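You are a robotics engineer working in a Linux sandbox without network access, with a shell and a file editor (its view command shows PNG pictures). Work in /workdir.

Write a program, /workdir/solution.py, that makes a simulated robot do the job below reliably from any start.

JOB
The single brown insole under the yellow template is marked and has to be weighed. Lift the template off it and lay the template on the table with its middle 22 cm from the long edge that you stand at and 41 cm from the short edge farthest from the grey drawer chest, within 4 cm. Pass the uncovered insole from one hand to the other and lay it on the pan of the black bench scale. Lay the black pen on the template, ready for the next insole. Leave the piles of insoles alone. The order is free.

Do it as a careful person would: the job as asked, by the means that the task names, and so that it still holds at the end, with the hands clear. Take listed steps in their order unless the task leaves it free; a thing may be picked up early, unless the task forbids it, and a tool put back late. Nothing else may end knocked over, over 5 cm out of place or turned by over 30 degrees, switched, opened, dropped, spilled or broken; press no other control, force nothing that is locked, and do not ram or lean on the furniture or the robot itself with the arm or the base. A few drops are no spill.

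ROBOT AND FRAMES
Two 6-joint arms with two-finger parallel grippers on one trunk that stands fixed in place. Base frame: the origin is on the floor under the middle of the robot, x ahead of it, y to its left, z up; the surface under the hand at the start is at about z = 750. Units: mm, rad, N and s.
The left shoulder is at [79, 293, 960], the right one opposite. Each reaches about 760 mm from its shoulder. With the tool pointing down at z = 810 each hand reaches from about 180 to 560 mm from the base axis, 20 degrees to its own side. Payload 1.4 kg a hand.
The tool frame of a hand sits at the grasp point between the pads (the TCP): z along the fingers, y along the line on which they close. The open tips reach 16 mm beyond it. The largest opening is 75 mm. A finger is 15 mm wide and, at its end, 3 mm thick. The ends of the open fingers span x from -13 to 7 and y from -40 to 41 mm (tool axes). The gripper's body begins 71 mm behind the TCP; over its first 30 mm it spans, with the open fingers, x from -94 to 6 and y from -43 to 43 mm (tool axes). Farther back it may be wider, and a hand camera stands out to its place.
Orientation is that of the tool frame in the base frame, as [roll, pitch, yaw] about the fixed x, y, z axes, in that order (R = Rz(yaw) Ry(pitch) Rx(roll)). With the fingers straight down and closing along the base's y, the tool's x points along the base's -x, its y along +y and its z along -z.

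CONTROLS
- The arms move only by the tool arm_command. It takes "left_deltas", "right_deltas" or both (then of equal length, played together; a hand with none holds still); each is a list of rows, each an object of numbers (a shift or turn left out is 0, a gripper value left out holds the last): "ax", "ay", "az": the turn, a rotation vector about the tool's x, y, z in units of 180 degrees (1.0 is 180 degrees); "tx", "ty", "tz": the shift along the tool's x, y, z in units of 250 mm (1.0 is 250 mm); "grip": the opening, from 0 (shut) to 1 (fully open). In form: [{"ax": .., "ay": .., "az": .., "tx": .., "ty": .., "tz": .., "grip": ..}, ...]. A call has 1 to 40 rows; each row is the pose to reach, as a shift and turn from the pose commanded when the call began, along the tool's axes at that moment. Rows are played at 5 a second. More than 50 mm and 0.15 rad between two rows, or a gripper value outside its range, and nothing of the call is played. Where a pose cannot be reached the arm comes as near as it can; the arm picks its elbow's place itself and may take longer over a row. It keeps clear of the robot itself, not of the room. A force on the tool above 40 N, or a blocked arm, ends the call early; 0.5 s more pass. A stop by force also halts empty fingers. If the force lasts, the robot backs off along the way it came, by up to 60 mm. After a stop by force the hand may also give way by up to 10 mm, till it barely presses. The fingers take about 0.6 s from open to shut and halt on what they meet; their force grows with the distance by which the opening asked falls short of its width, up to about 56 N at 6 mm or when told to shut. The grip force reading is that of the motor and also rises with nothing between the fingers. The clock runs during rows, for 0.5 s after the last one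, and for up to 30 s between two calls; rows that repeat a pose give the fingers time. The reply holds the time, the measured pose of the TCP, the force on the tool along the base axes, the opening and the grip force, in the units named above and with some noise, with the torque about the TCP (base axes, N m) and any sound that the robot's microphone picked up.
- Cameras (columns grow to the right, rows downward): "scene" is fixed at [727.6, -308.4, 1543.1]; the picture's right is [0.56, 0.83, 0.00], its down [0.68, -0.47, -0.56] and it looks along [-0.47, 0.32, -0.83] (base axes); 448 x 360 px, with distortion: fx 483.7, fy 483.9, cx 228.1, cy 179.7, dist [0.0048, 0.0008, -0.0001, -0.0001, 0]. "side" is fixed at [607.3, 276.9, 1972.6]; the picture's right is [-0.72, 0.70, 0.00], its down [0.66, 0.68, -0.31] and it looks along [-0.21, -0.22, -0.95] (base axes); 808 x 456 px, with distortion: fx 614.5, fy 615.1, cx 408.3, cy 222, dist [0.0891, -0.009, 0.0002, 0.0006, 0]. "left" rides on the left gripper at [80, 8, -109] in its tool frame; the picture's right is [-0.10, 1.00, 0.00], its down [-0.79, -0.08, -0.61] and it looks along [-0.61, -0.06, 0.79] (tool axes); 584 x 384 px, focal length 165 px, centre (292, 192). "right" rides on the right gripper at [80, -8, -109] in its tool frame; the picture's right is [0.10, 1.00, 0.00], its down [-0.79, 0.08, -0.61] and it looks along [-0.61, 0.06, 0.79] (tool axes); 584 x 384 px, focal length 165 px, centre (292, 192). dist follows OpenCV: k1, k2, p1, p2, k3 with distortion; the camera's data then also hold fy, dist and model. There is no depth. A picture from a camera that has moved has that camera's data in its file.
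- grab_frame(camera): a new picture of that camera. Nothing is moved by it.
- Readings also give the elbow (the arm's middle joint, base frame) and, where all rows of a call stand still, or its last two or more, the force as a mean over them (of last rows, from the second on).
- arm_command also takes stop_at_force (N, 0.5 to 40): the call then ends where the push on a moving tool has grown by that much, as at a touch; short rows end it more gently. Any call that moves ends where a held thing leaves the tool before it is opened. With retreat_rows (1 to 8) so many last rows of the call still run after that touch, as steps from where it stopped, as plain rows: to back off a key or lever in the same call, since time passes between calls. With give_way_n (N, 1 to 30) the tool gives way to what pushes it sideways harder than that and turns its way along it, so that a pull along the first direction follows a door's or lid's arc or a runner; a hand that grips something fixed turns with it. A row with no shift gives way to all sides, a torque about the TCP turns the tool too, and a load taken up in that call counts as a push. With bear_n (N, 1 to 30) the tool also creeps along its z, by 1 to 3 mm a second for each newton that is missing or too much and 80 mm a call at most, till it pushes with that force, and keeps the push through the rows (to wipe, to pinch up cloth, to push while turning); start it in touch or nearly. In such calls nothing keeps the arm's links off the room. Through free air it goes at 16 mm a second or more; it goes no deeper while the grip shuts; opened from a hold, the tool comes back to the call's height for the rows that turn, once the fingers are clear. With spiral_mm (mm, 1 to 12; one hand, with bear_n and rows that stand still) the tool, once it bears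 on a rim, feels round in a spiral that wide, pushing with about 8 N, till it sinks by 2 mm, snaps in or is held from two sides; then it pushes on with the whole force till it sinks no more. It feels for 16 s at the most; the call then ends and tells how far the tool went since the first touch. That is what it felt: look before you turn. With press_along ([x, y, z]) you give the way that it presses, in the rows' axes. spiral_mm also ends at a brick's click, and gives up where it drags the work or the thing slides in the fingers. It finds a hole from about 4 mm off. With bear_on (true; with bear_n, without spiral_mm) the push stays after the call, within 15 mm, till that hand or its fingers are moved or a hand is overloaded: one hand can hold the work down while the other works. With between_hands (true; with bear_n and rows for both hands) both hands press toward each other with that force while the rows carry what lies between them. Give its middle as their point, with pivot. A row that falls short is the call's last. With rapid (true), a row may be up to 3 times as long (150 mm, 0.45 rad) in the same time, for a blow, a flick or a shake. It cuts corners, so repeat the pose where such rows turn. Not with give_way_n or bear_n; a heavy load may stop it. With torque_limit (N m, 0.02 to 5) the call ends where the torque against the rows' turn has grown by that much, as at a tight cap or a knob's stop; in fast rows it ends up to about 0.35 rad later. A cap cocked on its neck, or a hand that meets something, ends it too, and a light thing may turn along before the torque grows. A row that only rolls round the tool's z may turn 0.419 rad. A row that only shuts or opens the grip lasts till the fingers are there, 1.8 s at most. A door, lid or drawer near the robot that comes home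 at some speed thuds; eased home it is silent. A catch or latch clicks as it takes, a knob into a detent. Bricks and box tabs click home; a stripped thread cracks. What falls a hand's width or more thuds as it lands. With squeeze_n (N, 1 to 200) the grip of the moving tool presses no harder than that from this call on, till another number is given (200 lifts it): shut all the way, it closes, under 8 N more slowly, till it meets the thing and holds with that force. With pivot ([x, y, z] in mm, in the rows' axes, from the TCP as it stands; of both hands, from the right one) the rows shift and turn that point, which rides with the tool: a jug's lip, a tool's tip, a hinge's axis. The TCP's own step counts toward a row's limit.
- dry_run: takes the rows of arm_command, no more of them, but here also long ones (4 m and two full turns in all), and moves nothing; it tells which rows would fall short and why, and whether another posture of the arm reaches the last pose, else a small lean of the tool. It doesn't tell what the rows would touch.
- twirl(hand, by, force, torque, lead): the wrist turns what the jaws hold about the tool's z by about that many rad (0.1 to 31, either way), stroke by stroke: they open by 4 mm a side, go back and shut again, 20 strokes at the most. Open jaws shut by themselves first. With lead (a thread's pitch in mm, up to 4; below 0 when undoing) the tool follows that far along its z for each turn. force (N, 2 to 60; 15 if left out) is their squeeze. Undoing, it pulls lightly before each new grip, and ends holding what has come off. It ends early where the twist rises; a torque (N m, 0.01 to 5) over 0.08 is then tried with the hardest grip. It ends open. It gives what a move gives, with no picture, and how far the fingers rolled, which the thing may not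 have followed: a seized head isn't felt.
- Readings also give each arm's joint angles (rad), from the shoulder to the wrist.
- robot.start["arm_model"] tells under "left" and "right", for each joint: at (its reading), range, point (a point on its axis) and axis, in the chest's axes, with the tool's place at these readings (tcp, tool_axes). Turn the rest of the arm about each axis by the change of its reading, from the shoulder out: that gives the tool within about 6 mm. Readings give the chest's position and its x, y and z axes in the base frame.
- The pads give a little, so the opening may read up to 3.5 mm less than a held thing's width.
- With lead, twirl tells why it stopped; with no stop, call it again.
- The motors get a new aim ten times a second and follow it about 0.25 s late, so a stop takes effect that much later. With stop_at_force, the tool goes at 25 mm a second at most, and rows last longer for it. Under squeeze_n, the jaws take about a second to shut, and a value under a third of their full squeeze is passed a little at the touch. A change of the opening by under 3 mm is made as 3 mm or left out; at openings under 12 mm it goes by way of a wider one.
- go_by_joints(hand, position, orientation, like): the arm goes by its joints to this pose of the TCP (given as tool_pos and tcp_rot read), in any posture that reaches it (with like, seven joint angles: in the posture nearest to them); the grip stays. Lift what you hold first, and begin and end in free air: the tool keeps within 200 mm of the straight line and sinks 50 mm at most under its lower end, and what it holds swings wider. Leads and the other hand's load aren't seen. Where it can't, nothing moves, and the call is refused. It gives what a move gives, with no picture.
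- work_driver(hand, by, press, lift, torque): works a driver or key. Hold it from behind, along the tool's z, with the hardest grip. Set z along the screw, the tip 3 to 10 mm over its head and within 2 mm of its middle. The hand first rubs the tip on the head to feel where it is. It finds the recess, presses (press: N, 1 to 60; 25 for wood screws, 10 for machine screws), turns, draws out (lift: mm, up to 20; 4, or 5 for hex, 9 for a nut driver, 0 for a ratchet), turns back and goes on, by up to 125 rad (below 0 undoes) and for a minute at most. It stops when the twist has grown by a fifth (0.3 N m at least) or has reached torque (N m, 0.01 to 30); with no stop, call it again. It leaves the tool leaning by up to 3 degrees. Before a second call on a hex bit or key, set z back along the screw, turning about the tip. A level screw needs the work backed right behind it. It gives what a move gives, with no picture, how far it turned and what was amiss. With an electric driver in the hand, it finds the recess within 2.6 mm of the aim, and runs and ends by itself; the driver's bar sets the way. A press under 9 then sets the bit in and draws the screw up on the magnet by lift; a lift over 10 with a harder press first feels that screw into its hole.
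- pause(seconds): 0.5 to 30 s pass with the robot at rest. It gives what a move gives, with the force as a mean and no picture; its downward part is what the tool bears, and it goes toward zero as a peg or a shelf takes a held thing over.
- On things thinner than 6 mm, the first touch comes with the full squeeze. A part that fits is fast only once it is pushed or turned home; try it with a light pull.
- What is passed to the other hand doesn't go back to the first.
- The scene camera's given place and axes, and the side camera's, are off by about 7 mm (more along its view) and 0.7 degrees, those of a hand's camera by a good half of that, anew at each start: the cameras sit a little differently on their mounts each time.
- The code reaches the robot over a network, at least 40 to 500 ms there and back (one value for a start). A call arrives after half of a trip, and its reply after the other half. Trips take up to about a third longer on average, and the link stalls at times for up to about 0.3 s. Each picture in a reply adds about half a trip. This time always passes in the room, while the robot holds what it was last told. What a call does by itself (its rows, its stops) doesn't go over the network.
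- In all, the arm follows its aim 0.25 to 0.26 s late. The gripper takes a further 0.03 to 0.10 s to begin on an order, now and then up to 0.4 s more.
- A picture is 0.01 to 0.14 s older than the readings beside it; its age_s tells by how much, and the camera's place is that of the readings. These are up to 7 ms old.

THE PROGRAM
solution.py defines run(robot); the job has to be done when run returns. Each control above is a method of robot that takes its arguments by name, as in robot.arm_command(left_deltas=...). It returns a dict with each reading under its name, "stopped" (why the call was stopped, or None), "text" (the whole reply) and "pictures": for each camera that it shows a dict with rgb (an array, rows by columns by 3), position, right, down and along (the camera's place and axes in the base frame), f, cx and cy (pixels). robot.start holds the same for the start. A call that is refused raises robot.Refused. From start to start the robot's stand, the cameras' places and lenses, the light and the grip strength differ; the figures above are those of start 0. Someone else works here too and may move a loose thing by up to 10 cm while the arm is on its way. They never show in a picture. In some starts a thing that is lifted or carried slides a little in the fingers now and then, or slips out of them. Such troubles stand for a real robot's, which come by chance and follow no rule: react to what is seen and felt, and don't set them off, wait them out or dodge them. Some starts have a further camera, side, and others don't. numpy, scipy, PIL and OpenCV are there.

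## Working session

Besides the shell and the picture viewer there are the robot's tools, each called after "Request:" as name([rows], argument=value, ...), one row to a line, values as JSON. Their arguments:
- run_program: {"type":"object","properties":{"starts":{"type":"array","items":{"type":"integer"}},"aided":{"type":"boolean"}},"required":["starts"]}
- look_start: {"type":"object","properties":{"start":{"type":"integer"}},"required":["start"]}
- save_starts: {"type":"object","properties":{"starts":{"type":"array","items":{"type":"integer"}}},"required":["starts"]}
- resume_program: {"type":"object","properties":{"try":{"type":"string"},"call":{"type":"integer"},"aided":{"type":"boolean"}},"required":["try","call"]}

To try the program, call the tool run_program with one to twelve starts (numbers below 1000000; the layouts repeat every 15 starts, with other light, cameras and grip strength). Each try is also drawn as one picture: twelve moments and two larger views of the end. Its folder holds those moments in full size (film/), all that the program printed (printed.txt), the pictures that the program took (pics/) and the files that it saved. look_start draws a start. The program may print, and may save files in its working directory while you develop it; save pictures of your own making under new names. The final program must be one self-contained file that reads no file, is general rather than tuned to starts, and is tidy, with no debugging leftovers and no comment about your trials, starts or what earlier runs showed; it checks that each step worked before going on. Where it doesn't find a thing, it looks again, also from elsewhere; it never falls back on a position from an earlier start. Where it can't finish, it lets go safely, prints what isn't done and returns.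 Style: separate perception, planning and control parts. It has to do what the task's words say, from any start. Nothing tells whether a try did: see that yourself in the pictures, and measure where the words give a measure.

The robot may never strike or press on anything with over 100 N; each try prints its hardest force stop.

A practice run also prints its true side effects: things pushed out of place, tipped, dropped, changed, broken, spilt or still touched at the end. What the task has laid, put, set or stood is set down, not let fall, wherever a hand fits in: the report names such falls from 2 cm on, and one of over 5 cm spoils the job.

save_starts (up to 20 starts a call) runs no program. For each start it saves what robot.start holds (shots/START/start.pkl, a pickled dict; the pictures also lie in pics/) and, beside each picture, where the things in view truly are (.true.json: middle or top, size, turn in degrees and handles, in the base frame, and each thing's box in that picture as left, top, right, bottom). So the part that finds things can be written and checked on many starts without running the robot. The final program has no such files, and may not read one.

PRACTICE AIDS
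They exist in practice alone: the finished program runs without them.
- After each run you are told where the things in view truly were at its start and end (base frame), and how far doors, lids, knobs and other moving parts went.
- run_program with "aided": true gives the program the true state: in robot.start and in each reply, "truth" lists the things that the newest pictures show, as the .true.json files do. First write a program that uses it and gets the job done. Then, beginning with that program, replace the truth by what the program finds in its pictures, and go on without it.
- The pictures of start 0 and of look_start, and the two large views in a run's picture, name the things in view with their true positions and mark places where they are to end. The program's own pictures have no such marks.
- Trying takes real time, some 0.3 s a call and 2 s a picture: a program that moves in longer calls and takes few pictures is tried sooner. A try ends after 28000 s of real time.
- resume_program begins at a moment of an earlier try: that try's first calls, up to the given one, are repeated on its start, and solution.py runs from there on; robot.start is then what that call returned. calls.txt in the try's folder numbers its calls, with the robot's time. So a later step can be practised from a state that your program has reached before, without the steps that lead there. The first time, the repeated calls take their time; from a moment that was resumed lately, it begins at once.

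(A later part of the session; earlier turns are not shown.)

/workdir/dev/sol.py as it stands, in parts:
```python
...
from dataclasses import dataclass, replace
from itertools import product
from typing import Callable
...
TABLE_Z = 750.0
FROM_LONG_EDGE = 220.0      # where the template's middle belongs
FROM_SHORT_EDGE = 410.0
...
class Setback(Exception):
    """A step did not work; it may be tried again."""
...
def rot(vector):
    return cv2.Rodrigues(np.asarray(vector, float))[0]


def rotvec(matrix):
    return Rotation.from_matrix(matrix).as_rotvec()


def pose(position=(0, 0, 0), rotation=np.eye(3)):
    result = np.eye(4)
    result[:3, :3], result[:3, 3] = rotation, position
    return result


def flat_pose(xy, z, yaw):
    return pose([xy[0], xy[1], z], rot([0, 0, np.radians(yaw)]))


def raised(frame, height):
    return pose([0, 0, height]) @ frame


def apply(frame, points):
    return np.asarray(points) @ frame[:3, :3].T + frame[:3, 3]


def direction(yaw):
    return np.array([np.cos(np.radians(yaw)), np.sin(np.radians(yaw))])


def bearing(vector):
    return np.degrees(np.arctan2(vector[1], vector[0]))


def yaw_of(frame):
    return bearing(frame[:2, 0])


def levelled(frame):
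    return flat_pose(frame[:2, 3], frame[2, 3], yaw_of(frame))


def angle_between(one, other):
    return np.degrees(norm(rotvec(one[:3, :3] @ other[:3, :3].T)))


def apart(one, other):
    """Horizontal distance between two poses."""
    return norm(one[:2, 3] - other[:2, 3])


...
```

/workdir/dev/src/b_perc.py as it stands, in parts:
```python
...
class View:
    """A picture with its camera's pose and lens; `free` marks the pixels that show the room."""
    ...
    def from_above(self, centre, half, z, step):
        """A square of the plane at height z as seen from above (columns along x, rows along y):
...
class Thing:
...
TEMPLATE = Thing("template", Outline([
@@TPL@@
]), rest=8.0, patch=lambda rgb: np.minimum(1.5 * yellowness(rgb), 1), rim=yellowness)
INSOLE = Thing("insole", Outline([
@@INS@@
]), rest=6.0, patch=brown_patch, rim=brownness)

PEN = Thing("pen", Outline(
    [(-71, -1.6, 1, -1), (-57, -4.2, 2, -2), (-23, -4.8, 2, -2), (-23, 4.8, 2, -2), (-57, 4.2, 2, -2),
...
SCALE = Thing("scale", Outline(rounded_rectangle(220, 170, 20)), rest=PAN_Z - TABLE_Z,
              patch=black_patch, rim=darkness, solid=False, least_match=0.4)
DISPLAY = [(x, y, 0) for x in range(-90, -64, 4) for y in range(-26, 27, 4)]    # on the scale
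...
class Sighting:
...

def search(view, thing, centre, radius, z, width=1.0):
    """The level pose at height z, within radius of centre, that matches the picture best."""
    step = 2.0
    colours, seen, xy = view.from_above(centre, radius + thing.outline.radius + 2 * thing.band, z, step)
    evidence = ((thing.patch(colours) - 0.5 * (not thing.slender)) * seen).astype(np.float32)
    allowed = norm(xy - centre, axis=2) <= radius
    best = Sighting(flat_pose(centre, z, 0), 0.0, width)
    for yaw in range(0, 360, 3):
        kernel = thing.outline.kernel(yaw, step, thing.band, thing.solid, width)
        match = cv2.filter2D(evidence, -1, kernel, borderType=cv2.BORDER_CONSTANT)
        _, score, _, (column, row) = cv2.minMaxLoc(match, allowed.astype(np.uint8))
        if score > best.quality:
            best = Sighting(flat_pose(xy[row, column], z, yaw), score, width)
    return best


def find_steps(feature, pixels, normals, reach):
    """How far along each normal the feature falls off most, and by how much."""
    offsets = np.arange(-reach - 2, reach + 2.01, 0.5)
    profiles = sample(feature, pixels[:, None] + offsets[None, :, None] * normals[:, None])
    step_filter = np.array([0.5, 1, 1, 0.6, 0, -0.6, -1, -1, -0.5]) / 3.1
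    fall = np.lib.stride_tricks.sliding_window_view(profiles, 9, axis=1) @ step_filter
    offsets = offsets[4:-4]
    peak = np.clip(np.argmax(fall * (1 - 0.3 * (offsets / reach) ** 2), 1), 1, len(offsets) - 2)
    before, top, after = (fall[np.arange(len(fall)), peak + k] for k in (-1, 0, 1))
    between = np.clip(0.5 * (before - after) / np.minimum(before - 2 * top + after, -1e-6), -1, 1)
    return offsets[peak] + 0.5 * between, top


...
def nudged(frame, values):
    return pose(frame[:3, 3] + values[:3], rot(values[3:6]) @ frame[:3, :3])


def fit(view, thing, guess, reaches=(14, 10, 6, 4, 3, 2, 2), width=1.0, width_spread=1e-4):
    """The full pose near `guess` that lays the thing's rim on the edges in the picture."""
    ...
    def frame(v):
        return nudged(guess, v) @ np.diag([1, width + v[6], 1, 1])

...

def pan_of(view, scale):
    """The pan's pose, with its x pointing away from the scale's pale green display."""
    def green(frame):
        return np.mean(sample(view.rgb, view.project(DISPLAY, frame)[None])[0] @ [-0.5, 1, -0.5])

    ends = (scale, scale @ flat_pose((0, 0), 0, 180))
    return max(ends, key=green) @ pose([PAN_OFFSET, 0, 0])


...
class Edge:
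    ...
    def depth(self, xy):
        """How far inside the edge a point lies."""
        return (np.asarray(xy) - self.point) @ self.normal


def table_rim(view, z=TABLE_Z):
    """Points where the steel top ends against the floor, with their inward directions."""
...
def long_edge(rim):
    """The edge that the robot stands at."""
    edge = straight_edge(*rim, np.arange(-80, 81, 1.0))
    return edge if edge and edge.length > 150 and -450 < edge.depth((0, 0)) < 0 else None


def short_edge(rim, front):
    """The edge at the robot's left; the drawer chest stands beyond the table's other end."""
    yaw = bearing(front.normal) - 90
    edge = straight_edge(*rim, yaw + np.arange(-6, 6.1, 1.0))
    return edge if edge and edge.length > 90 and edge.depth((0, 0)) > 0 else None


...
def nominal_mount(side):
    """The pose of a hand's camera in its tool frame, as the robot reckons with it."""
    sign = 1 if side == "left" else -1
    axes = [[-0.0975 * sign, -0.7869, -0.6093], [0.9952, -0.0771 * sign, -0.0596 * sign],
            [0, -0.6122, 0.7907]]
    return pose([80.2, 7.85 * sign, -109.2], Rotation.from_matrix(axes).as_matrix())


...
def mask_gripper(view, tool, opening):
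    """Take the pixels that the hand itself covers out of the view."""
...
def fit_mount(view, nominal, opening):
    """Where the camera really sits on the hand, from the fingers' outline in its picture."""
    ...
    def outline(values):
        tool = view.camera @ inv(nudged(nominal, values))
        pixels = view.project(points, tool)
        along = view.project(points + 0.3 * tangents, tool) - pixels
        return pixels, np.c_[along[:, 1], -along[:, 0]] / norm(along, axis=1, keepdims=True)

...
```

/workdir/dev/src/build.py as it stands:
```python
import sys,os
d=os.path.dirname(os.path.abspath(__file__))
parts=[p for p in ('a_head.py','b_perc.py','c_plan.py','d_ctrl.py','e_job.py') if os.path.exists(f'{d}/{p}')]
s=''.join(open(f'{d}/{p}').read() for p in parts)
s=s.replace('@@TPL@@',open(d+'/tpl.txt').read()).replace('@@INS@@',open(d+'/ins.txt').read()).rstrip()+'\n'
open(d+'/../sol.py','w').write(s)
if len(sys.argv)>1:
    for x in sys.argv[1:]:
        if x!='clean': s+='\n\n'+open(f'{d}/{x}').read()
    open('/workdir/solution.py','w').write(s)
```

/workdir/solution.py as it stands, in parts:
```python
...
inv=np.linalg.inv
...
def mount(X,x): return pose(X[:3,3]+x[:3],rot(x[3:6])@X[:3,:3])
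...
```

```bash
cd /workdir/dev/src; python3 - <<'E'
s=open('b_perc.py').read()
old=s[s.index('def search('):s.index('def find_steps(')]
new='''def search(view, thing, centre, radius, z, width=1.0):
    """The level pose at height z, within radius of centre, that matches the picture best."""
    step = 2.0
    colours, seen, xy = view.from_above(centre, radius + thing.outline.radius + 2 * thing.band, z, step)
    evidence = ((thing.patch(colours) - 0.5 * (not thing.slender)) * seen).astype(np.float32)
    best = Sighting(flat_pose(centre, z, 0), 0.0, width)
    allowed = (norm(xy - centre, axis=2) <= radius).astype(np.uint8)
    for yaw in range(0, 180, 3):
        kernel = thing.outline.kernel(yaw, step, thing.band, thing.solid, width)
        inner = (slice(len(kernel) // 2, -(len(kernel) // 2)),) * 2
        for turn, turned in ((0, kernel), (180, kernel[::-1, ::-1].copy())):
            match = cv2.matchTemplate(evidence, turned, cv2.TM_CCORR)
            _, score, _, (column, row) = cv2.minMaxLoc(match, allowed[inner])
            if score > best.quality:
                best = Sighting(flat_pose(xy[inner][row, column], z, yaw + turn), score, width)
    return best


'''
s=s.replace(old,new)
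s=s.replace('''def pan_of(''','''def level_by(view, sighting):
    """Turn a hand's view about its camera until the sighted thing lies level, and return the
    height at which that thing then lies."""
    eye = view.camera[:3, 3]
    turn = pose(eye) @ pose(rotation=rot(np.cross(sighting.pose[:3, 2], [0, 0, 1]))) @ pose(-eye)
    view.camera = turn @ view.camera
    return (turn @ sighting.pose)[2, 3]


def pan_of(''')
s=s.replace('least_match=0.4)','least_match=0.28)')
open('b_perc.py','w').write(s)
E
cat > c_plan.py <<'E'
# ======================================================================================
# Planning
# ======================================================================================

TIP = np.array([6.0, 0.0, 16.0])    # the fingers' lowest corner when they lean, in the tool frame
CARRY = 38.0                        # how high things are carried over the table
EASY = 0.2                          # rad from the joints' limits that count as easy reach


def tool_pose(tip, heading, tilt):
    """Fingertips at `tip`, leaning forward by `tilt` along `heading`, the camera behind them."""
    axes = rot([0, 0, np.radians(heading)]) @ rot([0, -np.radians(tilt), 0]) @ np.diag([-1.0, 1, -1])
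    return pose(np.asarray(tip, float) - axes @ TIP, axes)


class Kinematics:
    """One arm's chain of joints, to tell beforehand how well it reaches a pose."""

    ELBOW, NEARLY_STRAIGHT = 2, 0.25

    def __init__(self, start, side):
        model = start["arm_model"][side]
        moving = [k for k, (low, high) in enumerate(model["range"]) if high > low]
        chest = pose(start["chest position"], np.array(start["chest axes"]).T)
        self.home = np.array(model["at"])[moving]
        self.low, self.high = np.array(model["range"])[moving].T
        self.points = apply(chest, np.array(model["point"])[moving])
        axes = np.array(model["axis"])[moving] @ chest[:3, :3].T
        self.axes = axes / norm(axes, axis=1, keepdims=True)
        self.tool = chest @ pose(model["tcp"], Rotation.from_matrix(np.array(model["tool_axes"]).T).as_matrix())

    def forward(self, angles):
        """The tool's pose and its Jacobian."""
        chain, points, axes = np.eye(4), [], []
        for axis, point, angle in zip(self.axes, self.points, angles - self.home):
            points.append(apply(chain, point))
            axes.append(chain[:3, :3] @ axis)
            turn = rot(axis * angle)
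            chain = chain @ pose(point - turn @ point, turn)
        tool = chain @ self.tool
        return tool, np.hstack([np.cross(axes, tool[:3, 3] - points), axes]).T

    def margin(self, target):
        """The joints' least distance from their limits at this pose; -1 if it is out of reach."""
        angles, scale = self.home, np.array([1, 1, 1, 200, 200, 200.0])
        for _ in range(40):
            tool, jacobian = self.forward(angles)
            error = np.r_[target[:3, 3] - tool[:3, 3], rotvec(target[:3, :3] @ tool[:3, :3].T)] * scale
            if norm(error) < 0.5:
                room = np.minimum(angles - self.low, self.high - angles)
                room[self.ELBOW] -= self.NEARLY_STRAIGHT
                return room.min()
            jacobian = jacobian * scale[:, None]
            change = np.linalg.solve(jacobian.T @ jacobian + 30 * np.eye(6), jacobian.T @ error)
            angles = np.clip(angles + change * min(1, 0.4 / abs(change).max()), self.low, self.high)
        return -1.0

    def ease(self, *targets):
        least = np.inf
        for target in targets:
            least = min(least, self.margin(target))
            if least < 0:
                break
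        return least


@dataclass(frozen=True)
class Grip:
    """A way to take a thing by its two long sides. Places are those of the fingertips in its frame."""
    x: float
    y: float
    heights: tuple              # from the lowest to the highest that still holds
    slack: float                # how far off to the side the open fingers still clear it
    opening: float
    squeeze: float
    holds: tuple                # openings that mean it is held
    soft_width: float = 0.0     # of a thing that squashes: its width here
    heading: float = 0.0        # 0: the hand comes from the thing's -x end, 180: from the other
    tilt: float = 35.0

    def at(self, frame, height=0.0, back=0.0):
        x = self.x - back * direction(self.heading)[0]
        return frame @ tool_pose((x, self.y, height), self.heading, self.tilt)

    def variants(self, tilts):
        return [replace(self, heading=heading, tilt=tilt) for tilt in tilts for heading in (0, 180)]


TEMPLATE_GRIP = Grip(-23, 2, (-10, 3), 3.5, opening=44, squeeze=35, holds=(28, 41))
HEEL_GRIP = Grip(-77, -1.7, (-9, -1), 5, opening=75, squeeze=18, holds=(34, 62), soft_width=63, tilt=38)
WAIST_GRIP = Grip(-25, -4, (-9, -1), 6, opening=75, squeeze=18, holds=(32, 62), soft_width=60)
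TAKING_GRIP = replace(WAIST_GRIP, x=-7, y=-4.5, heights=(-13, -3), soft_width=63, heading=180, tilt=38)
PEN_GRIP = Grip(0, 0, (-18, 7), 8, opening=34, squeeze=15, holds=(3, 14))


def first_easy(options, ease, enough=EASY):
    """The first option that is easily reached, else the one that is reached best."""
    best, best_ease = None, 0.0
    for option in options:
        value = ease(*option)
        if value >= enough:
            return option
        if value > best_ease:
            best, best_ease = option, value
    if best is None:
        raise Setback("it is out of reach")
    return best


def plan_move(arms, grips, source, targets=None):
    """An arm, a grip and one of the targets, such that the arm can pick and lay the thing."""
    source = levelled(source)

    def ease(arm, grip, target):
        return arm.kinematics.ease(grip.at(source), grip.at(target), grip.at(source, 60), grip.at(target, 60))

    return first_easy(product(arms, grips, targets or [source]), ease)


def plan_lay(arm, grip, targets):
    return first_easy(product(targets),
                      lambda target: arm.kinematics.ease(grip.at(target), grip.at(target, 60)))[0]


def plan_lookout(arm, xy, headings, back=30.0, z=TABLE_Z + 125):
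    """A pose from which the hand's camera sees the table round xy, ahead of the fingers' way."""
    poses = (tool_pose((*(xy - (back + more) * direction(heading)), z), heading, tilt)
             for heading in headings for more in (0, 40) for tilt in (20, 30, 40))
    return first_easy(product(poses), arm.kinematics.ease)[0]


def plan_handover(giver, taker, front, source):
    """Where the insole changes hands: low over the table near its edge, where the taking hand
    could also pick it up."""
    ahead = bearing(front.normal)
    foot = source[:2, 3] - front.depth(source[:2, 3]) * front.normal
    spots = (flat_pose(foot + (45 + 127 * direction(turn)[0]) * front.normal + shift * direction(ahead - 90),
                       TABLE_Z + INSOLE.rest + CARRY, ahead - turn)
             for shift in range(25, 400, 25) for turn in (45, 55, 35, 70))

    def ease(spot):
        return min(giver.kinematics.ease(HEEL_GRIP.at(spot)),
                   taker.kinematics.ease(TAKING_GRIP.at(spot, -45), TAKING_GRIP.at(spot, 60, 30)))

    return first_easy(product(spots), ease, enough=0.45)[0]


def template_goal(front, side):
    """The template's middle, from weighted sightings of the long and the short edge."""
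    normal = sum(edge.normal * weight for edge, weight in front)
    normal /= norm(normal)
    across = direction(bearing(normal) - 90)
    goal = np.zeros(2)
    for axis, edges, distance in ((normal, front, FROM_LONG_EDGE), (across, side, FROM_SHORT_EDGE)):
        offsets, weights = zip(*((edge.point @ axis, weight) for edge, weight in edges))
        goal += (np.average(offsets, weights=weights) + distance) * axis
    return flat_pose(goal, TABLE_Z + TEMPLATE.rest, bearing(normal))


def turned(frame, turns):
    return [frame @ flat_pose((0, 0), 0, turn) for turn in turns]


def pan_targets(pan):
    """Across the scale by choice, which leaves its display and button free."""
    return turned(raised(pan, INSOLE.rest), (-90, -75, -105, -60, 90, 75, 60, -30, 0, 30, 180, 150, -150))


def pen_targets(template):
    """Along the template by choice."""
    return turned(template @ pose([10, 1, 2 + PEN.rest]), (0, 180, 15, 195))


E
cat > d_ctrl.py <<'E'
# ======================================================================================
# Control
# ======================================================================================

TRAVEL_Z = TABLE_Z + 110.0          # fingertip height at which an empty hand crosses the table
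FULL_OPENING = 75.0


class Link:
    """The robot and its latest readings."""

    def __init__(self, robot):
        self.robot, self.readings = robot, robot.start

    def command(self, **arguments):
        try:
            self.readings = self.robot.arm_command(**arguments)
        except self.robot.Refused as refusal:
            raise Setback(f"a move was refused: {refusal}") from None
        return self.readings

    def pause(self, seconds):
        self.readings = self.robot.pause(seconds=seconds)

    def view(self, camera):
        return View(self.robot.grab_frame(camera=camera)["pictures"][camera])


@dataclass
class Load:
    """What a hand holds."""
    thing: Thing
    grip: Grip
    in_hand: np.ndarray         # its pose in the tool frame
    lean: np.ndarray            # how it seemed to lean while it was level: the arm's own error
    haven: np.ndarray           # where to put it down if the step fails
    width: float = 1.0

    def tool_for(self, target):
        return target @ pose(rotation=self.lean) @ inv(self.in_hand)


class Arm:
    def __init__(self, link, side):
        self.link, self.side = link, side
        self.kinematics = Kinematics(link.readings, side)
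        self.mount = Sighting(nominal_mount(side), 0.0)
        self.commanded = self.tool
        self.load = None
        sign = 1 if side == "left" else -1
        self.parking = tool_pose((270, 380 * sign, TABLE_Z + 230), 15 * sign, 0)

    def reading(self, name):
        return self.link.readings[f"{self.side}_{name}"]

    @property
    def tool(self):
        return pose(self.reading("tool_pos"), Rotation.from_euler("xyz", self.reading("tcp_rot")).as_matrix())

    @property
    def tip(self):
        return apply(self.tool, TIP)

    def feels(self, grip):
        """Whether the fingers press on something as wide as this grip expects."""
        return grip.holds[0] < self.reading("opening") < grip.holds[1] and self.reading("grasp_force") > 2

    def check_load(self):
        """Raise a setback if what the hand held is gone."""
        if self.load is None or self.feels(self.load.grip):
            return
        self.link.pause(1.0)
        if not self.feels(self.load.grip):
            lost, self.load = self.load, None
            raise Setback(f"the {lost.thing.name} slipped out of the {self.side} hand")

    def play(self, target, step=35.0, opening=None, repeat=0, **options):
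        """Take the commanded pose straight to the target; return why the call was stopped, if it was."""
        change = inv(self.commanded) @ target
        shift, turn = change[:3, 3], rotvec(change[:3, :3])
        count = int(np.clip(np.ceil(max(norm(shift) / step, norm(turn) / 0.12)), 1, 40 - repeat))
        rows = []
        for share in np.minimum(np.arange(1, count + repeat + 1) / count, 1):
            values = np.r_[shift / 250, turn / np.pi] * share
            rows.append(dict(zip(("tx", "ty", "tz", "ax", "ay", "az"), values.tolist())))
            if opening is not None:
                rows[-1]["grip"] = opening / FULL_OPENING
        reply = self.link.command(**{f"{self.side}_deltas": rows}, **options)
        fell_short = norm(self.tool[:3, 3] - target[:3, 3]) > 28 or "out of reach" in reply["text"]
        self.commanded = self.tool if reply["stopped"] or fell_short else target
        return reply["stopped"]

    def move(self, target, **options):
        """Like play, but a stop is a setback, unless it was a false alarm about the load."""
        for _ in range(3):
            stopped = self.play(target, **options)
            self.check_load()
            if not stopped:
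                return
            if "left the tool" not in stopped:
                break
        raise Setback(f"the {self.side} arm was {stopped}")

    def settle(self, target, tolerance=2.0, **options):
        """Go to the target, correcting for the sag and friction of the soft joints."""
        for attempt in range(5):
            tool = self.tool
            offset = self.commanded[:3, 3] - tool[:3, 3]
            twist = rotvec(self.commanded[:3, :3] @ tool[:3, :3].T)
            if attempt == 0 and abs(target[2, 3] - tool[2, 3]) > 30:
                offset, twist = np.zeros(3), np.zeros(3)
            self.move(nudged(target, np.r_[np.clip(offset, -15, 15), np.clip(twist, -0.06, 0.06)]), **options)
            if norm(self.tip - apply(target, TIP)) < tolerance:
                return
        if norm(self.tip - apply(target, TIP)) > 15:
            raise Setback(f"the {self.side} hand does not get to its place")

    def rise(self, height, **options):
        self.move(raised(self.tool, height), **options)

    def travel(self, target, **options):
        """Take an empty hand to a pose, keeping it over the things on the table."""
        if apart(self.tool, target) > 40 or angle_between(self.tool, target) > 25:
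            if self.tip[2] < TRAVEL_Z - 25:
                self.rise(TRAVEL_Z - self.tip[2])
            if apply(target, TIP)[2] < TRAVEL_Z - 25:
                self.move(raised(target, TRAVEL_Z - 25 - apply(target, TIP)[2]), **options)
        self.move(target, **options)
        if norm(self.tool[:3, 3] - target[:3, 3]) > 20 or angle_between(self.tool, target) > 6:
            self.settle(target, 10)

    def park(self):
        if apart(self.tool, self.parking) > 20:
            self.travel(self.parking, opening=FULL_OPENING)

    def touch_down(self, depth):
        """Sink in small steps until the hand stays behind its command, at most by `depth`."""
        floor, free_lag = self.tool[2, 3] - depth, 12.0
        for _ in range(int(depth / 2.5) + 12):
            before = self.tool[2, 3]
            self.move(raised(self.commanded, -2.5))
            now = self.tool[2, 3]
            lag = now - self.commanded[2, 3]
            if before - now > 1.5 and lag < 16:
                free_lag = max(lag, 5.0)
            if lag > free_lag + 4:
                return True
            if now <= floor:
                break
        return False

    def close(self, grip):
        """Shut the fingers where they are; tell whether they hold the thing."""
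        for _ in range(3):
            if not self.play(self.commanded, opening=0, repeat=3, squeeze_n=grip.squeeze):
                break
        return self.feels(grip)

    def open(self, opening):
        self.load = None
        self.play(self.commanded, opening=opening, repeat=1)

    def look(self, calibrate=False):
        """A picture from the hand's camera, and the tool's pose at that moment."""
        view = self.link.view(self.side)
        nominal, opening = nominal_mount(self.side), self.reading("opening")
        tool = view.camera @ inv(nominal)
        if calibrate:
            self.mount = max(self.mount, fit_mount(view, nominal, opening), key=lambda mount: mount.quality)
        view.camera = tool @ self.mount.pose
        mask_gripper(view, tool, opening)
        return view, tool


E
cat > e_job.py <<'E'
# ======================================================================================
# The job
# ======================================================================================

WORK_AREA = np.array([450.0, 0.0]), 400.0       # middle and radius of what the hands can get at
WIDE_REACHES = (16, 12, 10, 8, 6, 4, 3, 2, 2)
GOOD_FIT = 0.6
TRIES = 7
CAMERA_TRUST = {"side": 1.0, "scene": 0.4, "left": 0.8}
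TASKS = {
    TEMPLATE: "laying the template at its place on the table",
    INSOLE: "passing the insole from hand to hand onto the scale",
    PEN: "laying the pen on the template",
}


class Job:
    def __init__(self, robot):
        self.link = Link(robot)
        self.left, self.right = self.arms = Arm(self.link, "left"), Arm(self.link, "right")
        self.fixed_cameras = [name for name in ("side", "scene") if name in robot.start["pictures"]]
        self.places = {}        # where each thing was last seen
        self.front = self.goal = self.pan = None
        self.passed = False     # whether the insole has changed hands
        self.done = set()

    # ---- looking

    def overview(self):
        """The fixed cameras' views, with the empty hands out of their way."""
        for arm in self.arms:
            if arm.load is None:
                arm.park()
        return {name: self.link.view(name) for name in self.fixed_cameras}

    def hand_views(self):
        """Views of the work area from several places, one after the other."""
        for arm, xy in ((self.left, (470, 120)), (self.right, (420, -80)), (self.left, (560, 220)),
                        (self.right, (380, -220)), (self.left, (560, 20))):
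            if arm.load is None:
                arm.travel(plan_lookout(arm, np.array(xy), (-30, 0), z=TABLE_Z + 200))
                view, _ = arm.look()
                arm.park()
                yield view

    def find(self, thing, views):
        """The best sighting of a thing anywhere in the work area, and the view that gave it."""
        def best_of(views):
            found = [(search(view, thing, *WORK_AREA, TABLE_Z + thing.rest), view) for view in views]
            return max(found, key=lambda pair: pair[0].quality)

        for group in chain([views], ([view] for view in self.hand_views())):
            sighting, view = best_of(group)
            if sighting.quality > thing.least_match:
                return sighting.pose, view
        raise Setback(f"the {thing.name} is not to be seen")

    def place_of(self, thing):
        if thing not in self.places:
            self.places[thing], _ = self.find(thing, self.overview().values())
        return self.places[thing]

    def sight(self, view, thing, radius=160.0, z=None, width=1.0):
        """Find a thing near its last place in a hand's view, and fit its pose."""
        last = self.places.pop(thing)
        z = TABLE_Z + thing.rest if z is None else z
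        rough = search(view, thing, last[:2, 3], radius, z, width)
        if rough.quality > thing.least_match:
            fine = fit(view, thing, rough.pose, WIDE_REACHES, width, 0.03 if width < 1 else 1e-4)
            if fine.quality > GOOD_FIT and -20 < fine.pose[2, 3] - z < 30:
                self.places[thing] = levelled(fine.pose) if thing.slender else fine.pose
                return fine
        raise Setback(f"the {thing.name} is not where it was")

    def follow(self, arm, thing, width=1.0):
        """Refit a thing that the hand is closing in on; return the fingertips' place in its frame."""
        view, tool = arm.look()
        last = self.places[thing]
        now = fit(view, thing, last, width=width)
        if now.quality < GOOD_FIT or apart(now.pose, last) > 20:
            raise Setback(f"the {thing.name} has moved")
        self.places[thing] = levelled(now.pose) if thing.slender else now.pose
        return apply(inv(self.places[thing]) @ tool, TIP)

    def inspect_load(self, arm):
        """See how the held thing sits in the fingers now; return the view."""
        arm.check_load()
        load = arm.load
        view, tool = arm.look()
        width = min(arm.reading("opening") / load.grip.soft_width, 1) if load.grip.soft_width else 1.0
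        now = fit(view, load.thing, tool @ load.in_hand, width=width, width_spread=0.02 if width < 1 else 1e-4)
        if now.quality > GOOD_FIT:
            load.in_hand, load.width = inv(tool) @ now.pose, now.width
        self.places[load.thing] = tool @ load.in_hand
        return view

    def survey(self):
        """Find the things and the table's edges, and check the hands' cameras against the fingers."""
        views = self.overview()
        for thing in (TEMPLATE, PEN):
            self.places[thing], _ = self.find(thing, views.values())
        scale, view = self.find(SCALE, views.values())
        self.pan = pan_of(view, scale)

        fronts, sides = [], []

        def note(rim, camera):
            front = long_edge(rim)
            side = short_edge(rim, front or fronts[0][0]) if front or fronts else None
            for edge, edges in ((front, fronts), (side, sides)):
                if edge:
                    edges.append((edge, CAMERA_TRUST[camera]))

        for camera in sorted(views):
            note(table_rim(views[camera]), camera)
        template = self.places[TEMPLATE]
        ahead = bearing(fronts[0][0].normal) if fronts else yaw_of(template)
        for aside, back in ((70, 95), (130, 95), (40, 160)):
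            xy = template[:2, 3] + aside * direction(ahead + 90)
            self.left.travel(plan_lookout(self.left, xy, (ahead, ahead + 20), back, TABLE_Z + 170))
            view, _ = self.left.look(calibrate=True)
            self.sight(view, TEMPLATE)
            beneath = fit(view, UNCOVERED, self.places[TEMPLATE] @ INSOLE_UNDER_TEMPLATE)
            z = level_by(view, beneath) - INSOLE.rest if beneath.quality > GOOD_FIT else TABLE_Z
            note(table_rim(view, z), "left")
            if fronts and sides:
                break
        else:
            raise Setback("the table's corner is not to be seen")
        self.goal = template_goal(fronts, sides)
        self.front = Edge(self.goal[:2, 0], apply(self.goal, [-FROM_LONG_EDGE, 0, 0])[:2], 0.0)

    def calibrate(self, arm):
        """Show the fingers to their camera against the bare table."""
        for shift in (0, 50, -50):
            if arm.mount.quality > 0.7:
                return
            xy = apply(self.goal, [shift - 70, -30, 0])[:2]
            arm.travel(plan_lookout(arm, xy, (0, -30, 30), 0, TABLE_Z + 85), opening=FULL_OPENING)
            arm.look(calibrate=True)

    # ---- handling

    def line_up(self, arm, thing, grip, heights, slope=0.0, width=1.0):
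        """Bring the open fingers down over the thing in stages, looking at each."""
        for height in (*heights, heights[-1], heights[-1]):
            last = height == heights[-1]
            arm.settle(grip.at(self.places[thing], height, slope * (height - heights[-1])),
                       1.2 if last else 3.0, opening=grip.opening)
            for other in self.arms:
                other.check_load()
            tip = self.follow(arm, thing, width)
            if last and abs(tip[1] - grip.y) < grip.slack / 3 and abs(tip[2] - height) < 3:
                break
        return tip

    def seize(self, arm, thing, grip, tip, haven):
        """Shut the fingers on a thing that they stand astride of."""
        if abs(tip[1] - grip.y) > grip.slack or tip[2] > grip.heights[1]:
            raise Setback(f"the fingers are not astride the {thing.name}")
        place = self.places[thing]
        in_hand = inv(arm.tool) @ place
        if not arm.close(grip):
            raise Setback(f"the fingers missed the {thing.name}")
        lean = rotvec((inv(levelled(place)) @ place)[:3, :3])
        arm.load = Load(thing, grip, in_hand, rot(np.clip(lean, -0.07, 0.07)), haven)

    def pick(self, thing, arms, grips, targets=None):
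        """Lift a thing off the table with a grip that also serves one of the targets."""
        for _ in range(3):
            expected = self.place_of(thing)
            arm, grip, target = plan_move(arms, grips, expected, targets)
            for other in self.arms:
                if other is not arm:
                    other.park()
            heading = yaw_of(expected) + grip.heading
            arm.travel(plan_lookout(arm, expected[:2, 3], (heading,)), opening=FULL_OPENING)
            view, _ = arm.look(calibrate=True)
            self.sight(view, thing)
            if apart(expected, self.places[thing]) < 35 and angle_between(expected, self.places[thing]) < 15:
                break
        top = grip.heights[1]
        tip = self.line_up(arm, thing, grip, (top + 40, top + 14, top + 7))
        arm.touch_down(tip[2] - grip.heights[0])
        tip = self.follow(arm, thing)
        self.seize(arm, thing, grip, tip, levelled(self.places[thing]))
        arm.settle(raised(arm.tool, CARRY), 6, step=12)
        self.inspect_load(arm)
        return arm, target

    def carry(self, arm, target):
        """Take the load to a pose in the air, and return the hand's view from there."""
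        for _ in range(3):
            wanted = arm.load.tool_for(target)
            if angle_between(wanted, arm.load.grip.at(target)) > 18:
                raise Setback(f"the {arm.load.thing.name} hangs askew")
            if wanted[2, 3] > arm.tool[2, 3] + 8:
                arm.settle(raised(arm.tool, wanted[2, 3] - arm.tool[2, 3]), 5)
            arm.settle(wanted, 4, step=25)
            view = self.inspect_load(arm)
            again = arm.load.tool_for(target)
            if norm(again[:3, 3] - wanted[:3, 3]) < 6 and angle_between(again, wanted) < 3:
                break
        return view

    def set_down(self, arm, target):
        """Lower the load until it rests, let go and draw the hand up."""
        load = arm.load
        arm.settle(load.tool_for(raised(target, 16)), 2.5, step=15)
        if not arm.touch_down(40):
            raise Setback(f"there is nothing under the {load.thing.name}")
        self.places[load.thing] = arm.tool @ load.in_hand
        arm.move(raised(arm.commanded, 4))
        arm.open(min(load.grip.opening + 4, FULL_OPENING))
        arm.rise(70, step=20)

    def look_back(self, arm, thing, z=None):
        """Look at a thing that has just been laid; return the view."""
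        place = self.places[thing]
        arm.travel(plan_lookout(arm, place[:2, 3], (bearing(arm.tool[:2, 2]),), z=place[2, 3] + 115),
                   opening=FULL_OPENING)
        view, _ = arm.look()
        self.sight(view, thing, z=z)
        return view

    def hand_over(self):
        giver, taker = self.left, self.right
        spot = plan_handover(giver, taker, self.front, giver.load.haven)
        self.carry(giver, spot)
        grip, width = TAKING_GRIP, giver.load.width
        place = self.places[INSOLE]
        taker.travel(grip.at(levelled(place), 100, 50), opening=FULL_OPENING)
        giver.check_load()
        width = self.sight(taker.look()[0], INSOLE, 60, place[2, 3], width).width
        tip = self.line_up(taker, INSOLE, grip, (45, 14, np.mean(grip.heights)), 0.5, width)
        self.seize(taker, INSOLE, grip, tip, plan_lay(taker, grip, pan_targets(self.pan)))
        giver.check_load()
        giver.open(FULL_OPENING)
        self.passed = True
        giver.move(giver.tool @ pose([0, 0, -80]), step=20)
        giver.park()
        self.inspect_load(taker)

    # ---- the steps

    def move_template(self):
        if self.goal is None:
            self.survey()
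        arm, target = self.pick(TEMPLATE, self.arms, TEMPLATE_GRIP.variants((35, 40)),
                                turned(self.goal, (0, 10, 20, -10)))
        self.places.setdefault(INSOLE, arm.load.haven @ INSOLE_UNDER_TEMPLATE)
        self.carry(arm, raised(target, CARRY))
        self.set_down(arm, target)
        self.look_back(arm, TEMPLATE)
        if apart(self.places[TEMPLATE], self.goal) > 22:
            raise Setback("the template lies off its place")

    def weigh_insole(self):
        if self.passed:
            self.pick(INSOLE, [self.right], WAIST_GRIP.variants((30, 38, 15)), pan_targets(self.pan))
        else:
            if self.right.mount.quality == 0:
                self.left.park()
                self.calibrate(self.right)
            self.pick(INSOLE, [self.left], [HEEL_GRIP])
            self.hand_over()
        target = plan_lay(self.right, self.right.load.grip, pan_targets(self.pan))
        self.carry(self.right, raised(target, 30))
        self.set_down(self.right, target)
        self.look_back(self.right, INSOLE, target[2, 3])
        if apart(self.places[INSOLE], self.pan) > 35:
            raise Setback("the insole lies off the pan")

    def lay_pen(self):
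        template = levelled(self.place_of(TEMPLATE))
        arm, target = self.pick(PEN, self.arms, PEN_GRIP.variants((30, 38)), pen_targets(template))
        on_template = inv(template) @ target
        view = self.carry(arm, raised(target, CARRY - 5))
        self.sight(view, TEMPLATE)
        target = levelled(self.places[TEMPLATE]) @ on_template
        self.set_down(arm, target)
        self.link.pause(2.0)
        view = self.look_back(arm, TEMPLATE)
        self.sight(view, PEN, z=target[2, 3])
        x, y, _ = apply(inv(self.places[TEMPLATE]), self.places[PEN][:3, 3])
        if abs(x) > 60 or abs(y) > 17:
            raise Setback("the pen does not lie on the template")

    def recover(self):
        """Empty both hands safely and lift them clear."""
        for arm in sorted(self.arms, key=lambda arm: (arm.load is not None, arm is self.left)):
            try:
                if arm.load is not None:
                    arm.settle(arm.load.tool_for(raised(arm.load.haven, CARRY)), 6, step=20)
                    self.set_down(arm, arm.load.haven)
            except Setback as setback:
                print("While putting down:", setback)
            if arm.tip[2] < TRAVEL_Z - 25:
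                arm.open(max(arm.reading("opening"), 44))
                arm.play(raised(arm.tool, TRAVEL_Z - arm.tip[2]), step=20)

    def work(self):
        steps = {TEMPLATE: self.move_template, INSOLE: self.weigh_insole, PEN: self.lay_pen}
        for thing, step in steps.items():
            for _ in range(TRIES):
                try:
                    step()
                    self.done.add(thing)
                    break
                except Setback as setback:
                    print(f"Setback in {TASKS[thing]}: {setback}.")
                    self.recover()
            if TEMPLATE not in self.done:
                break
        for arm in self.arms:
            arm.park()


def run(robot):
    job = Job(robot)
    job.work()
    for thing, task in TASKS.items():
        print("Done:" if thing in job.done else "NOT done:", task)
E
sed -i 's/from itertools import product/from itertools import chain, product/' a_head.py
python3 - <<'E'
s=open('b_perc.py').read()
s=s.replace('''PEN = Thing(''','''UNCOVERED = replace(INSOLE, rim=warmth)     # the insole's rim while the template lies on it
INSOLE_UNDER_TEMPLATE = pose([6, 7, -4])

PEN = Thing(''')
open('b_perc.py','w').write(s)
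s=open('c_plan.py').read()
s=s.replace('chain, points, axes = np.eye(4)','links, points, axes = np.eye(4)').replace('apply(chain, point)','apply(links, point)').replace('chain[:3, :3]','links[:3, :3]').replace('chain = chain @','links = links @').replace('tool = chain @','tool = links @')
open('c_plan.py','w').write(s)
E
cat > z_dbg.py <<'E'
import pickle as _pk, traceback as _tb
np.set_printoptions(precision=1,suppress=True,linewidth=200)
_LOG=[];_TXT=[];_J=[None];_PICS=[]
def _w(*a): _TXT.append('%6.1f '%_J[0].link.readings['clock']+' '.join(str(x) for x in a))
def _d(M): return '%s %s'%(M[:3,3],np.degrees(Rotation.from_matrix(M[:3,:3]).as_euler('xyz')))
def _wrap(name,f):
    g=globals()[name]
    def h(*a,**k):
        r=g(*a,**k);f(r,*a,**k);return r
    globals()[name]=h
def _wrapm(c,name,f,pre=False):
    g=getattr(c,name)
    def h(*a,**k):
        if pre: f(*a,**k);return g(*a,**k)
        r=g(*a,**k);f(r,*a,**k);return r
    setattr(c,name,h)
def _fit(r,v,t,g,*a,**k): _w('  fit',getattr(v,'n',''),t.name,'%.2f w%.2f'%(r.quality,r.width),_d(r.pose));_LOG.append(('fit',v.n,t.name,v.camera.copy(),g,r.pose,r.quality,r.width))
_wrap('fit',_fit)
_wrap('search',lambda r,v,t,*a,**k:_w('  search',v.n,t.name,'%.2f'%r.quality,r.pose[:3,3],round(yaw_of(r.pose))))
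_wrap('fit_mount',lambda r,v,n,o:_w('  mount %.2f'%r.quality,r.pose[:3,3]-n[:3,3]))
_wrap('long_edge',lambda r,*a:_w('  long',r and '%s %.1f %.0f'%(r.point,bearing(r.normal),r.length)))
_wrap('short_edge',lambda r,*a:_w('  short',r and '%s %.1f %.0f'%(r.point,bearing(r.normal),r.length)))
_wrap('template_goal',lambda r,*a:_w('goal',_d(r)))
_wrap('plan_handover',lambda r,*a:_w('spot',_d(r)))
_wrap('plan_move',lambda r,*a:_w('plan',r[0].side,r[1].x,r[1].heading,r[1].tilt,_d(r[2])))
def _view(self,camera):
    r=self.robot.grab_frame(camera=camera);v=View(r['pictures'][camera]);v.n=len(_PICS);p=dict(r['pictures'][camera])
    _PICS.append((camera,p,{k:x for k,x in self.readings.items() if k not in('pictures','text','truth','arm_model')},[a.mount.pose for a in _J[0].arms],r.get('truth')));return v
Link.view=_view
def _play(r,s,t,*a,**k): _w('    mv',s.side[0],s.tip,'err',s.tool[:3,3]-t[:3,3],'F',np.array(s.reading('force')),'o',s.reading('opening'),s.reading('grasp_force'),(r or '')[:70],'OOR' if 'out of reach' in s.link.readings['text'] else '',[l for l in s.link.readings['text'].split('\n') if 'sound' in l or 'clear' in l] or '')
_wrapm(Arm,'play',_play)
_wrapm(Arm,'touch_down',lambda r,s,d:_w('touch',r,s.tip))
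_wrapm(Job,'follow',lambda r,s,a,t,*x:_w(' follow',t.name,r))
_wrapm(Job,'inspect_load',lambda r,s,a:_w(' load',a.load.thing.name,_d(inv(a.load.in_hand)@inv(tool_pose((0,0,0),a.load.grip.heading,a.load.grip.tilt))),a.reading('opening'),a.reading('grasp_force')))
for _n in('survey','calibrate','pick','carry','set_down','look_back','hand_over','recover','seize'): _wrapm(Job,_n,lambda *a,_n=_n,**k:_w('==',_n),True)
_wrapm(Job,'__init__',lambda r,s,*a:_J.__setitem__(0,s))
_print=print
def print(*a): _w('PRINT',*a);_print(*a)
_run=run
def run(robot):
    try: _run(robot)
    except Exception: _print(_tb.format_exc()[-900:])
    finally:
        open('trace.txt','w').write('\n'.join(_TXT)+'\n');_pk.dump((_LOG,_PICS),open('log.pkl','wb'))
E
python3 build.py z_dbg.py; python3 -c "import ast;ast.parse(open('/workdir/solution.py').read())"; wc -l /workdir/dev/sol.py
```

```text
1203 /workdir/dev/sol.py
```

Request:
run_program(starts=[0], aided=true)

```text
start 0: the program ran to its end; ended at 237 s after 225 calls; force stops 0; side effects: none; picture: runs/013_start0/film.png
truly, at the start (base frame, mm): left marking template middle [501.0, 98.0, 759.0], turned -45.0 degrees; table marking spot top [481.0, -85.0, 750.0], turned -135.0 degrees; right insole middle [510.0, 99.0, 756.0], turned -45.0 degrees; bench scale pan top [380.0, -225.0, 768.0], turned -135.0 degrees; pen middle [305.0, -11.0, 755.0], turned -108.0 degrees; bench scale tare button middle [268.0, -190.0, 769.0], slid to -0.0 (shut 0.0, open 2.0); left insole middle [611.0, 197.0, 791.0], turned -45.0 degrees; left insole middle [608.0, 202.0, 785.0], turned -45.0 degrees; bench scale middle [368.0, -212.0, 759.0], turned -135.0 degrees; left insole middle [619.0, 214.0, 780.0], turned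 -47.0 degrees; left insole middle [624.0, 230.0, 774.0], turned -49.0 degrees; left insole middle [629.0, 243.0, 767.0], turned -51.0 degrees; left insole middle [633.0, 253.0, 761.0], turned -51.0 degrees; left insole middle [636.0, 262.0, 755.0], turned -52.0 degrees; paper slip middle [541.0, -272.0, 751.0], its own corners [[532.0, -228.0, 750.0], [497.0, -264.0, 750.0], [549.0, -316.0, 750.0], [585.0, -281.0, 750.0]], 100% lying open; marked left insole middle [273.0, -479.0, 805.0], turned 136.0 degrees
truly, at the end (base frame, mm): left marking template middle [470.0, -45.0, 755.0], turned -45.0 degrees; table marking spot top [481.0, -85.0, 750.0], turned -135.0 degrees; right insole middle [385.0, -218.0, 773.0], turned -138.0 degrees; bench scale pan top [380.0, -225.0, 768.0], turned -135.0 degrees; pen middle [481.0, -56.0, 764.0], turned -45.0 degrees; marked left insole middle [275.0, -495.0, 824.0], turned 131.0 degrees; marked left insole middle [273.0, -489.0, 818.0], turned 132.0 degrees; marked left insole middle [279.0, -492.0, 812.0], turned 132.0 degrees; marked left insole middle [273.0, -479.0, 805.0], turned 136.0 degrees; marked left insole middle [285.0, -487.0, 799.0], turned 135.0 degrees; marked left insole middle [283.0, -482.0, 793.0], turned 136.0 degrees; marked left insole middle [292.0, -486.0, 787.0], turned 138.0 degrees; marked left insole middle [300.0, -485.0, 781.0], turned 138.0 degrees; marked left insole middle [294.0, -482.0, 775.0], turned 136.0 degrees; marked left insole middle [288.0, -467.0, 768.0], turned 137.0 degrees; marked left insole middle [300.0, -476.0, 761.0], turned 142.0 degrees
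truly, parts that move: bench scale tare button slides from 0 (shut) to 2 (open) mm: -0 at the start, -0 to -0 on the way, -0 at the end
Setback in laying the pen on the template: the pen is not where it was.
Setback in laying the pen on the template: the pen is not where it was.
Setback in laying the pen on the template: the pen is not where it was.
Setback in laying the pen on the template: the pen is not where it was.
Setback in laying the pen on the template: the pen is not where it was.
Setback in laying the pen on the template: the pen is not where it was.
Setback in laying the pen on the template: the pen is not where it was.
Done: laying the template at its place on the table
Done: passing the insole from hand to hand onto the scale
NOT done: laying the pen on the template
```

```bash
cd /workdir; grep -v '  mv\|  fit.*insole\|== ' runs/013_start0/trace.txt | sed -n 1,78p | cut -c1-120
```

```text
   4.4   search 0 template 0.87 [508.  98. 758.] -45
   4.4   search 1 template 0.83 [508. 108. 758.] -45
   4.4   search 0 pen 0.70 [312. -10. 755.] -108
   4.4   search 1 pen 0.55 [312.   0. 755.] -108
   4.4   search 0 scale 0.84 [ 372. -206.  768.] -45
   4.4   search 1 scale 0.85 [ 372. -202.  768.] -45
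   4.4   long [353.1 139.1] -45.9 428
   4.4   short None
   4.4   long None
   4.4   short None
   9.7   mount 0.90 [-1.3 -0.6  1.2]
   9.7   search 2 template 0.65 [506.  86. 758.] -45
   9.7   fit 2 template 0.99 w1.00 [504.1  90.8 766.2] [  1.6  -3.5 -45.9]
   9.7   long [377.9 171.6] -46.7 443
   9.7   short [733.8 263.6] -136.3 302
   9.7 goal [466.8 -50.5 758. ] [  0.    0.  -46.4]
   9.7 plan left -23 0 35 [466.8 -50.5 758. ] [  0.    0.  -46.4]
  11.5   mount 0.94 [-1.3 -0.6  1.3]
  11.5   search 3 template 0.69 [506.1  88.8 758. ] -45
  11.5   fit 3 template 0.99 w1.00 [503.5  90.6 762.9] [  1.7  -3.3 -46. ]
  13.8   fit 4 template 0.99 w1.00 [503.9  94.9 765. ] [  2.   -3.2 -46.3]
  13.8  follow template [-19.7   0.2  41.9]
  15.6   fit 5 template 0.98 w1.00 [502.8  94.6 764.2] [  2.1  -3.  -46.3]
  15.6  follow template [-23.2   2.2  16.9]
  19.6   fit 6 template 0.97 w1.00 [502.3  93.8 764.7] [  2.2  -3.1 -46.4]
  19.6  follow template [-22.9   4.3   9.4]
  23.8   fit 7 template 0.98 w1.00 [502.   93.2 765.1] [  2.1  -3.1 -46.5]
  23.8  follow template [-23.    2.2   9.2]
  31.8 touch True [493.1 108.8 764. ]
  31.8   fit 8 template 0.99 w1.00 [502.   94.1 763.5] [  2.2  -3.1 -46.5]
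  31.8  follow template [-17.5   4.    1.5]
  36.2   fit 9 template 0.98 w1.00 [503.6  92.5 801.5] [  2.5  -3.6 -47.7]
  36.2  load template [-19.7   2.    1.2] [ 0.1 -0.8  1. ] 34.1 31.0
  39.0   fit 10 template 0.98 w1.00 [469.8 -50.  798.8] [  2.   -3.5 -45.8]
  39.0  load template [-19.9   1.8   1.3] [ 0.5 -0.8  0.9] 34.1 30.9
  45.6 touch True [455.8 -38.  763.5]
  50.4   search 11 template 0.74 [472.4 -61.6 758. ] -45
  50.4   fit 11 template 0.99 w1.00 [468.8 -57.9 757.3] [ -2.  -5. -46.]
  57.1   mount 0.87 [ 2.3 -1.3 -4.1]
  57.1 plan left -77 0.0 38 [511.2  94.6 759.5] [  0.    0.  -46.5]
  63.0   mount 0.93 [-1.4 -0.6  1.2]
  63.0   search 13 insole 0.80 [517.2  84.6 756. ] -45
  65.4  follow insole [-73.7  -5.   33.6]
  68.0  follow insole [-78.1  -1.6  12.1]
  69.0  follow insole [-77.3  -1.    6.8]
  75.5 touch True [458.6 152.2 753. ]
  75.5  follow insole [-75.7   0.3  -3.7]
  81.5  load insole [-76.6  -0.7  -2.6] [ 0.9 -4.7 -0.8] 44.6 14.5
  81.5 spot [487.1  86.5 794. ] [  0.    0.  -91.4]
  84.5  load insole [-79.6  -0.3  -1.9] [ 0.9 -3.9 -0.1] 44.6 14.7
  88.6   search 20 insole 0.65 [485.5  86.8 794.5] -90
  92.5  follow insole [30.  -6.2 33.6]
  94.4  follow insole [ 1.4 -1.9 14.4]
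  98.5  follow insole [ -6.8  -6.8 -12.2]
 102.0  follow insole [-7.1 -2.3 -8.3]
 103.7  follow insole [-5.9 -4.2 -8.8]
 114.3  load insole [-6.1  0.3 -5.4] [-0.6 -1.4  1. ] 49.9 20.7
 121.0  load insole [-6.1 -0.  -5.8] [0.7 1.  0.8] 50.2 20.9
 130.6 touch True [ 395.3 -209.7  765.7]
 135.3   search 28 insole 0.75 [ 386.7 -216.3  774. ] -135
 135.3 plan left 0 0 30 [476.5 -64.4 764.3] [  0.   0. -46.]
 142.6   mount 0.87 [-1.4 -0.5  1.3]
 142.6   search 29 pen 0.57 [298. -34. 755.] -111
 142.6   fit 29 pen 0.93 w1.00 [303.6 -19.9 774.6] [   0.3    0.1 -109.6]
 145.1   fit 30 pen 0.78 w1.00 [303.4 -20.4 771.2] [  -0.2    0.6 -109.8]
 145.1  follow pen [-1.   1.  51.2]
 147.0   fit 31 pen 0.84 w1.00 [303.9 -18.7 769.5] [  -0.3    0.3 -109.7]
 147.0  follow pen [ 1.3  0.8 23. ]
 151.1   fit 32 pen 0.84 w1.00 [305.6 -17.3 768.9] [  -0.4   -0.2 -109.4]
 151.1  follow pen [ 1.8  0.1 14.3]
 163.8 touch True [305.4 -21.1 754.4]
 163.8   fit 33 pen 0.80 w1.00 [304.5 -17.9 764.7] [   0.5   -1.5 -109.3]
 163.8  follow pen [  2.6   2.  -10.2]
 169.4   fit 34 pen 0.69 w1.00 [308.6 -18.2 801. ] [   0.1    1.7 -109.2]
 169.4  load pen [ 4.8 -0.6 -8.3] [ 0.5 -2.1 -0. ] 8.7 12.3
 172.9   fit 35 pen 0.79 w1.00 [479.6 -64.5 798.4] [ -0.6  -0.5 -45.2]
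 172.9  load pen [ 3.4 -1.  -7.4] [ 1.1 -1.8 -0.7] 8.7 12.0
 172.9   search 35 template 0.45 [472.8 -53.9 758. ] -45
```

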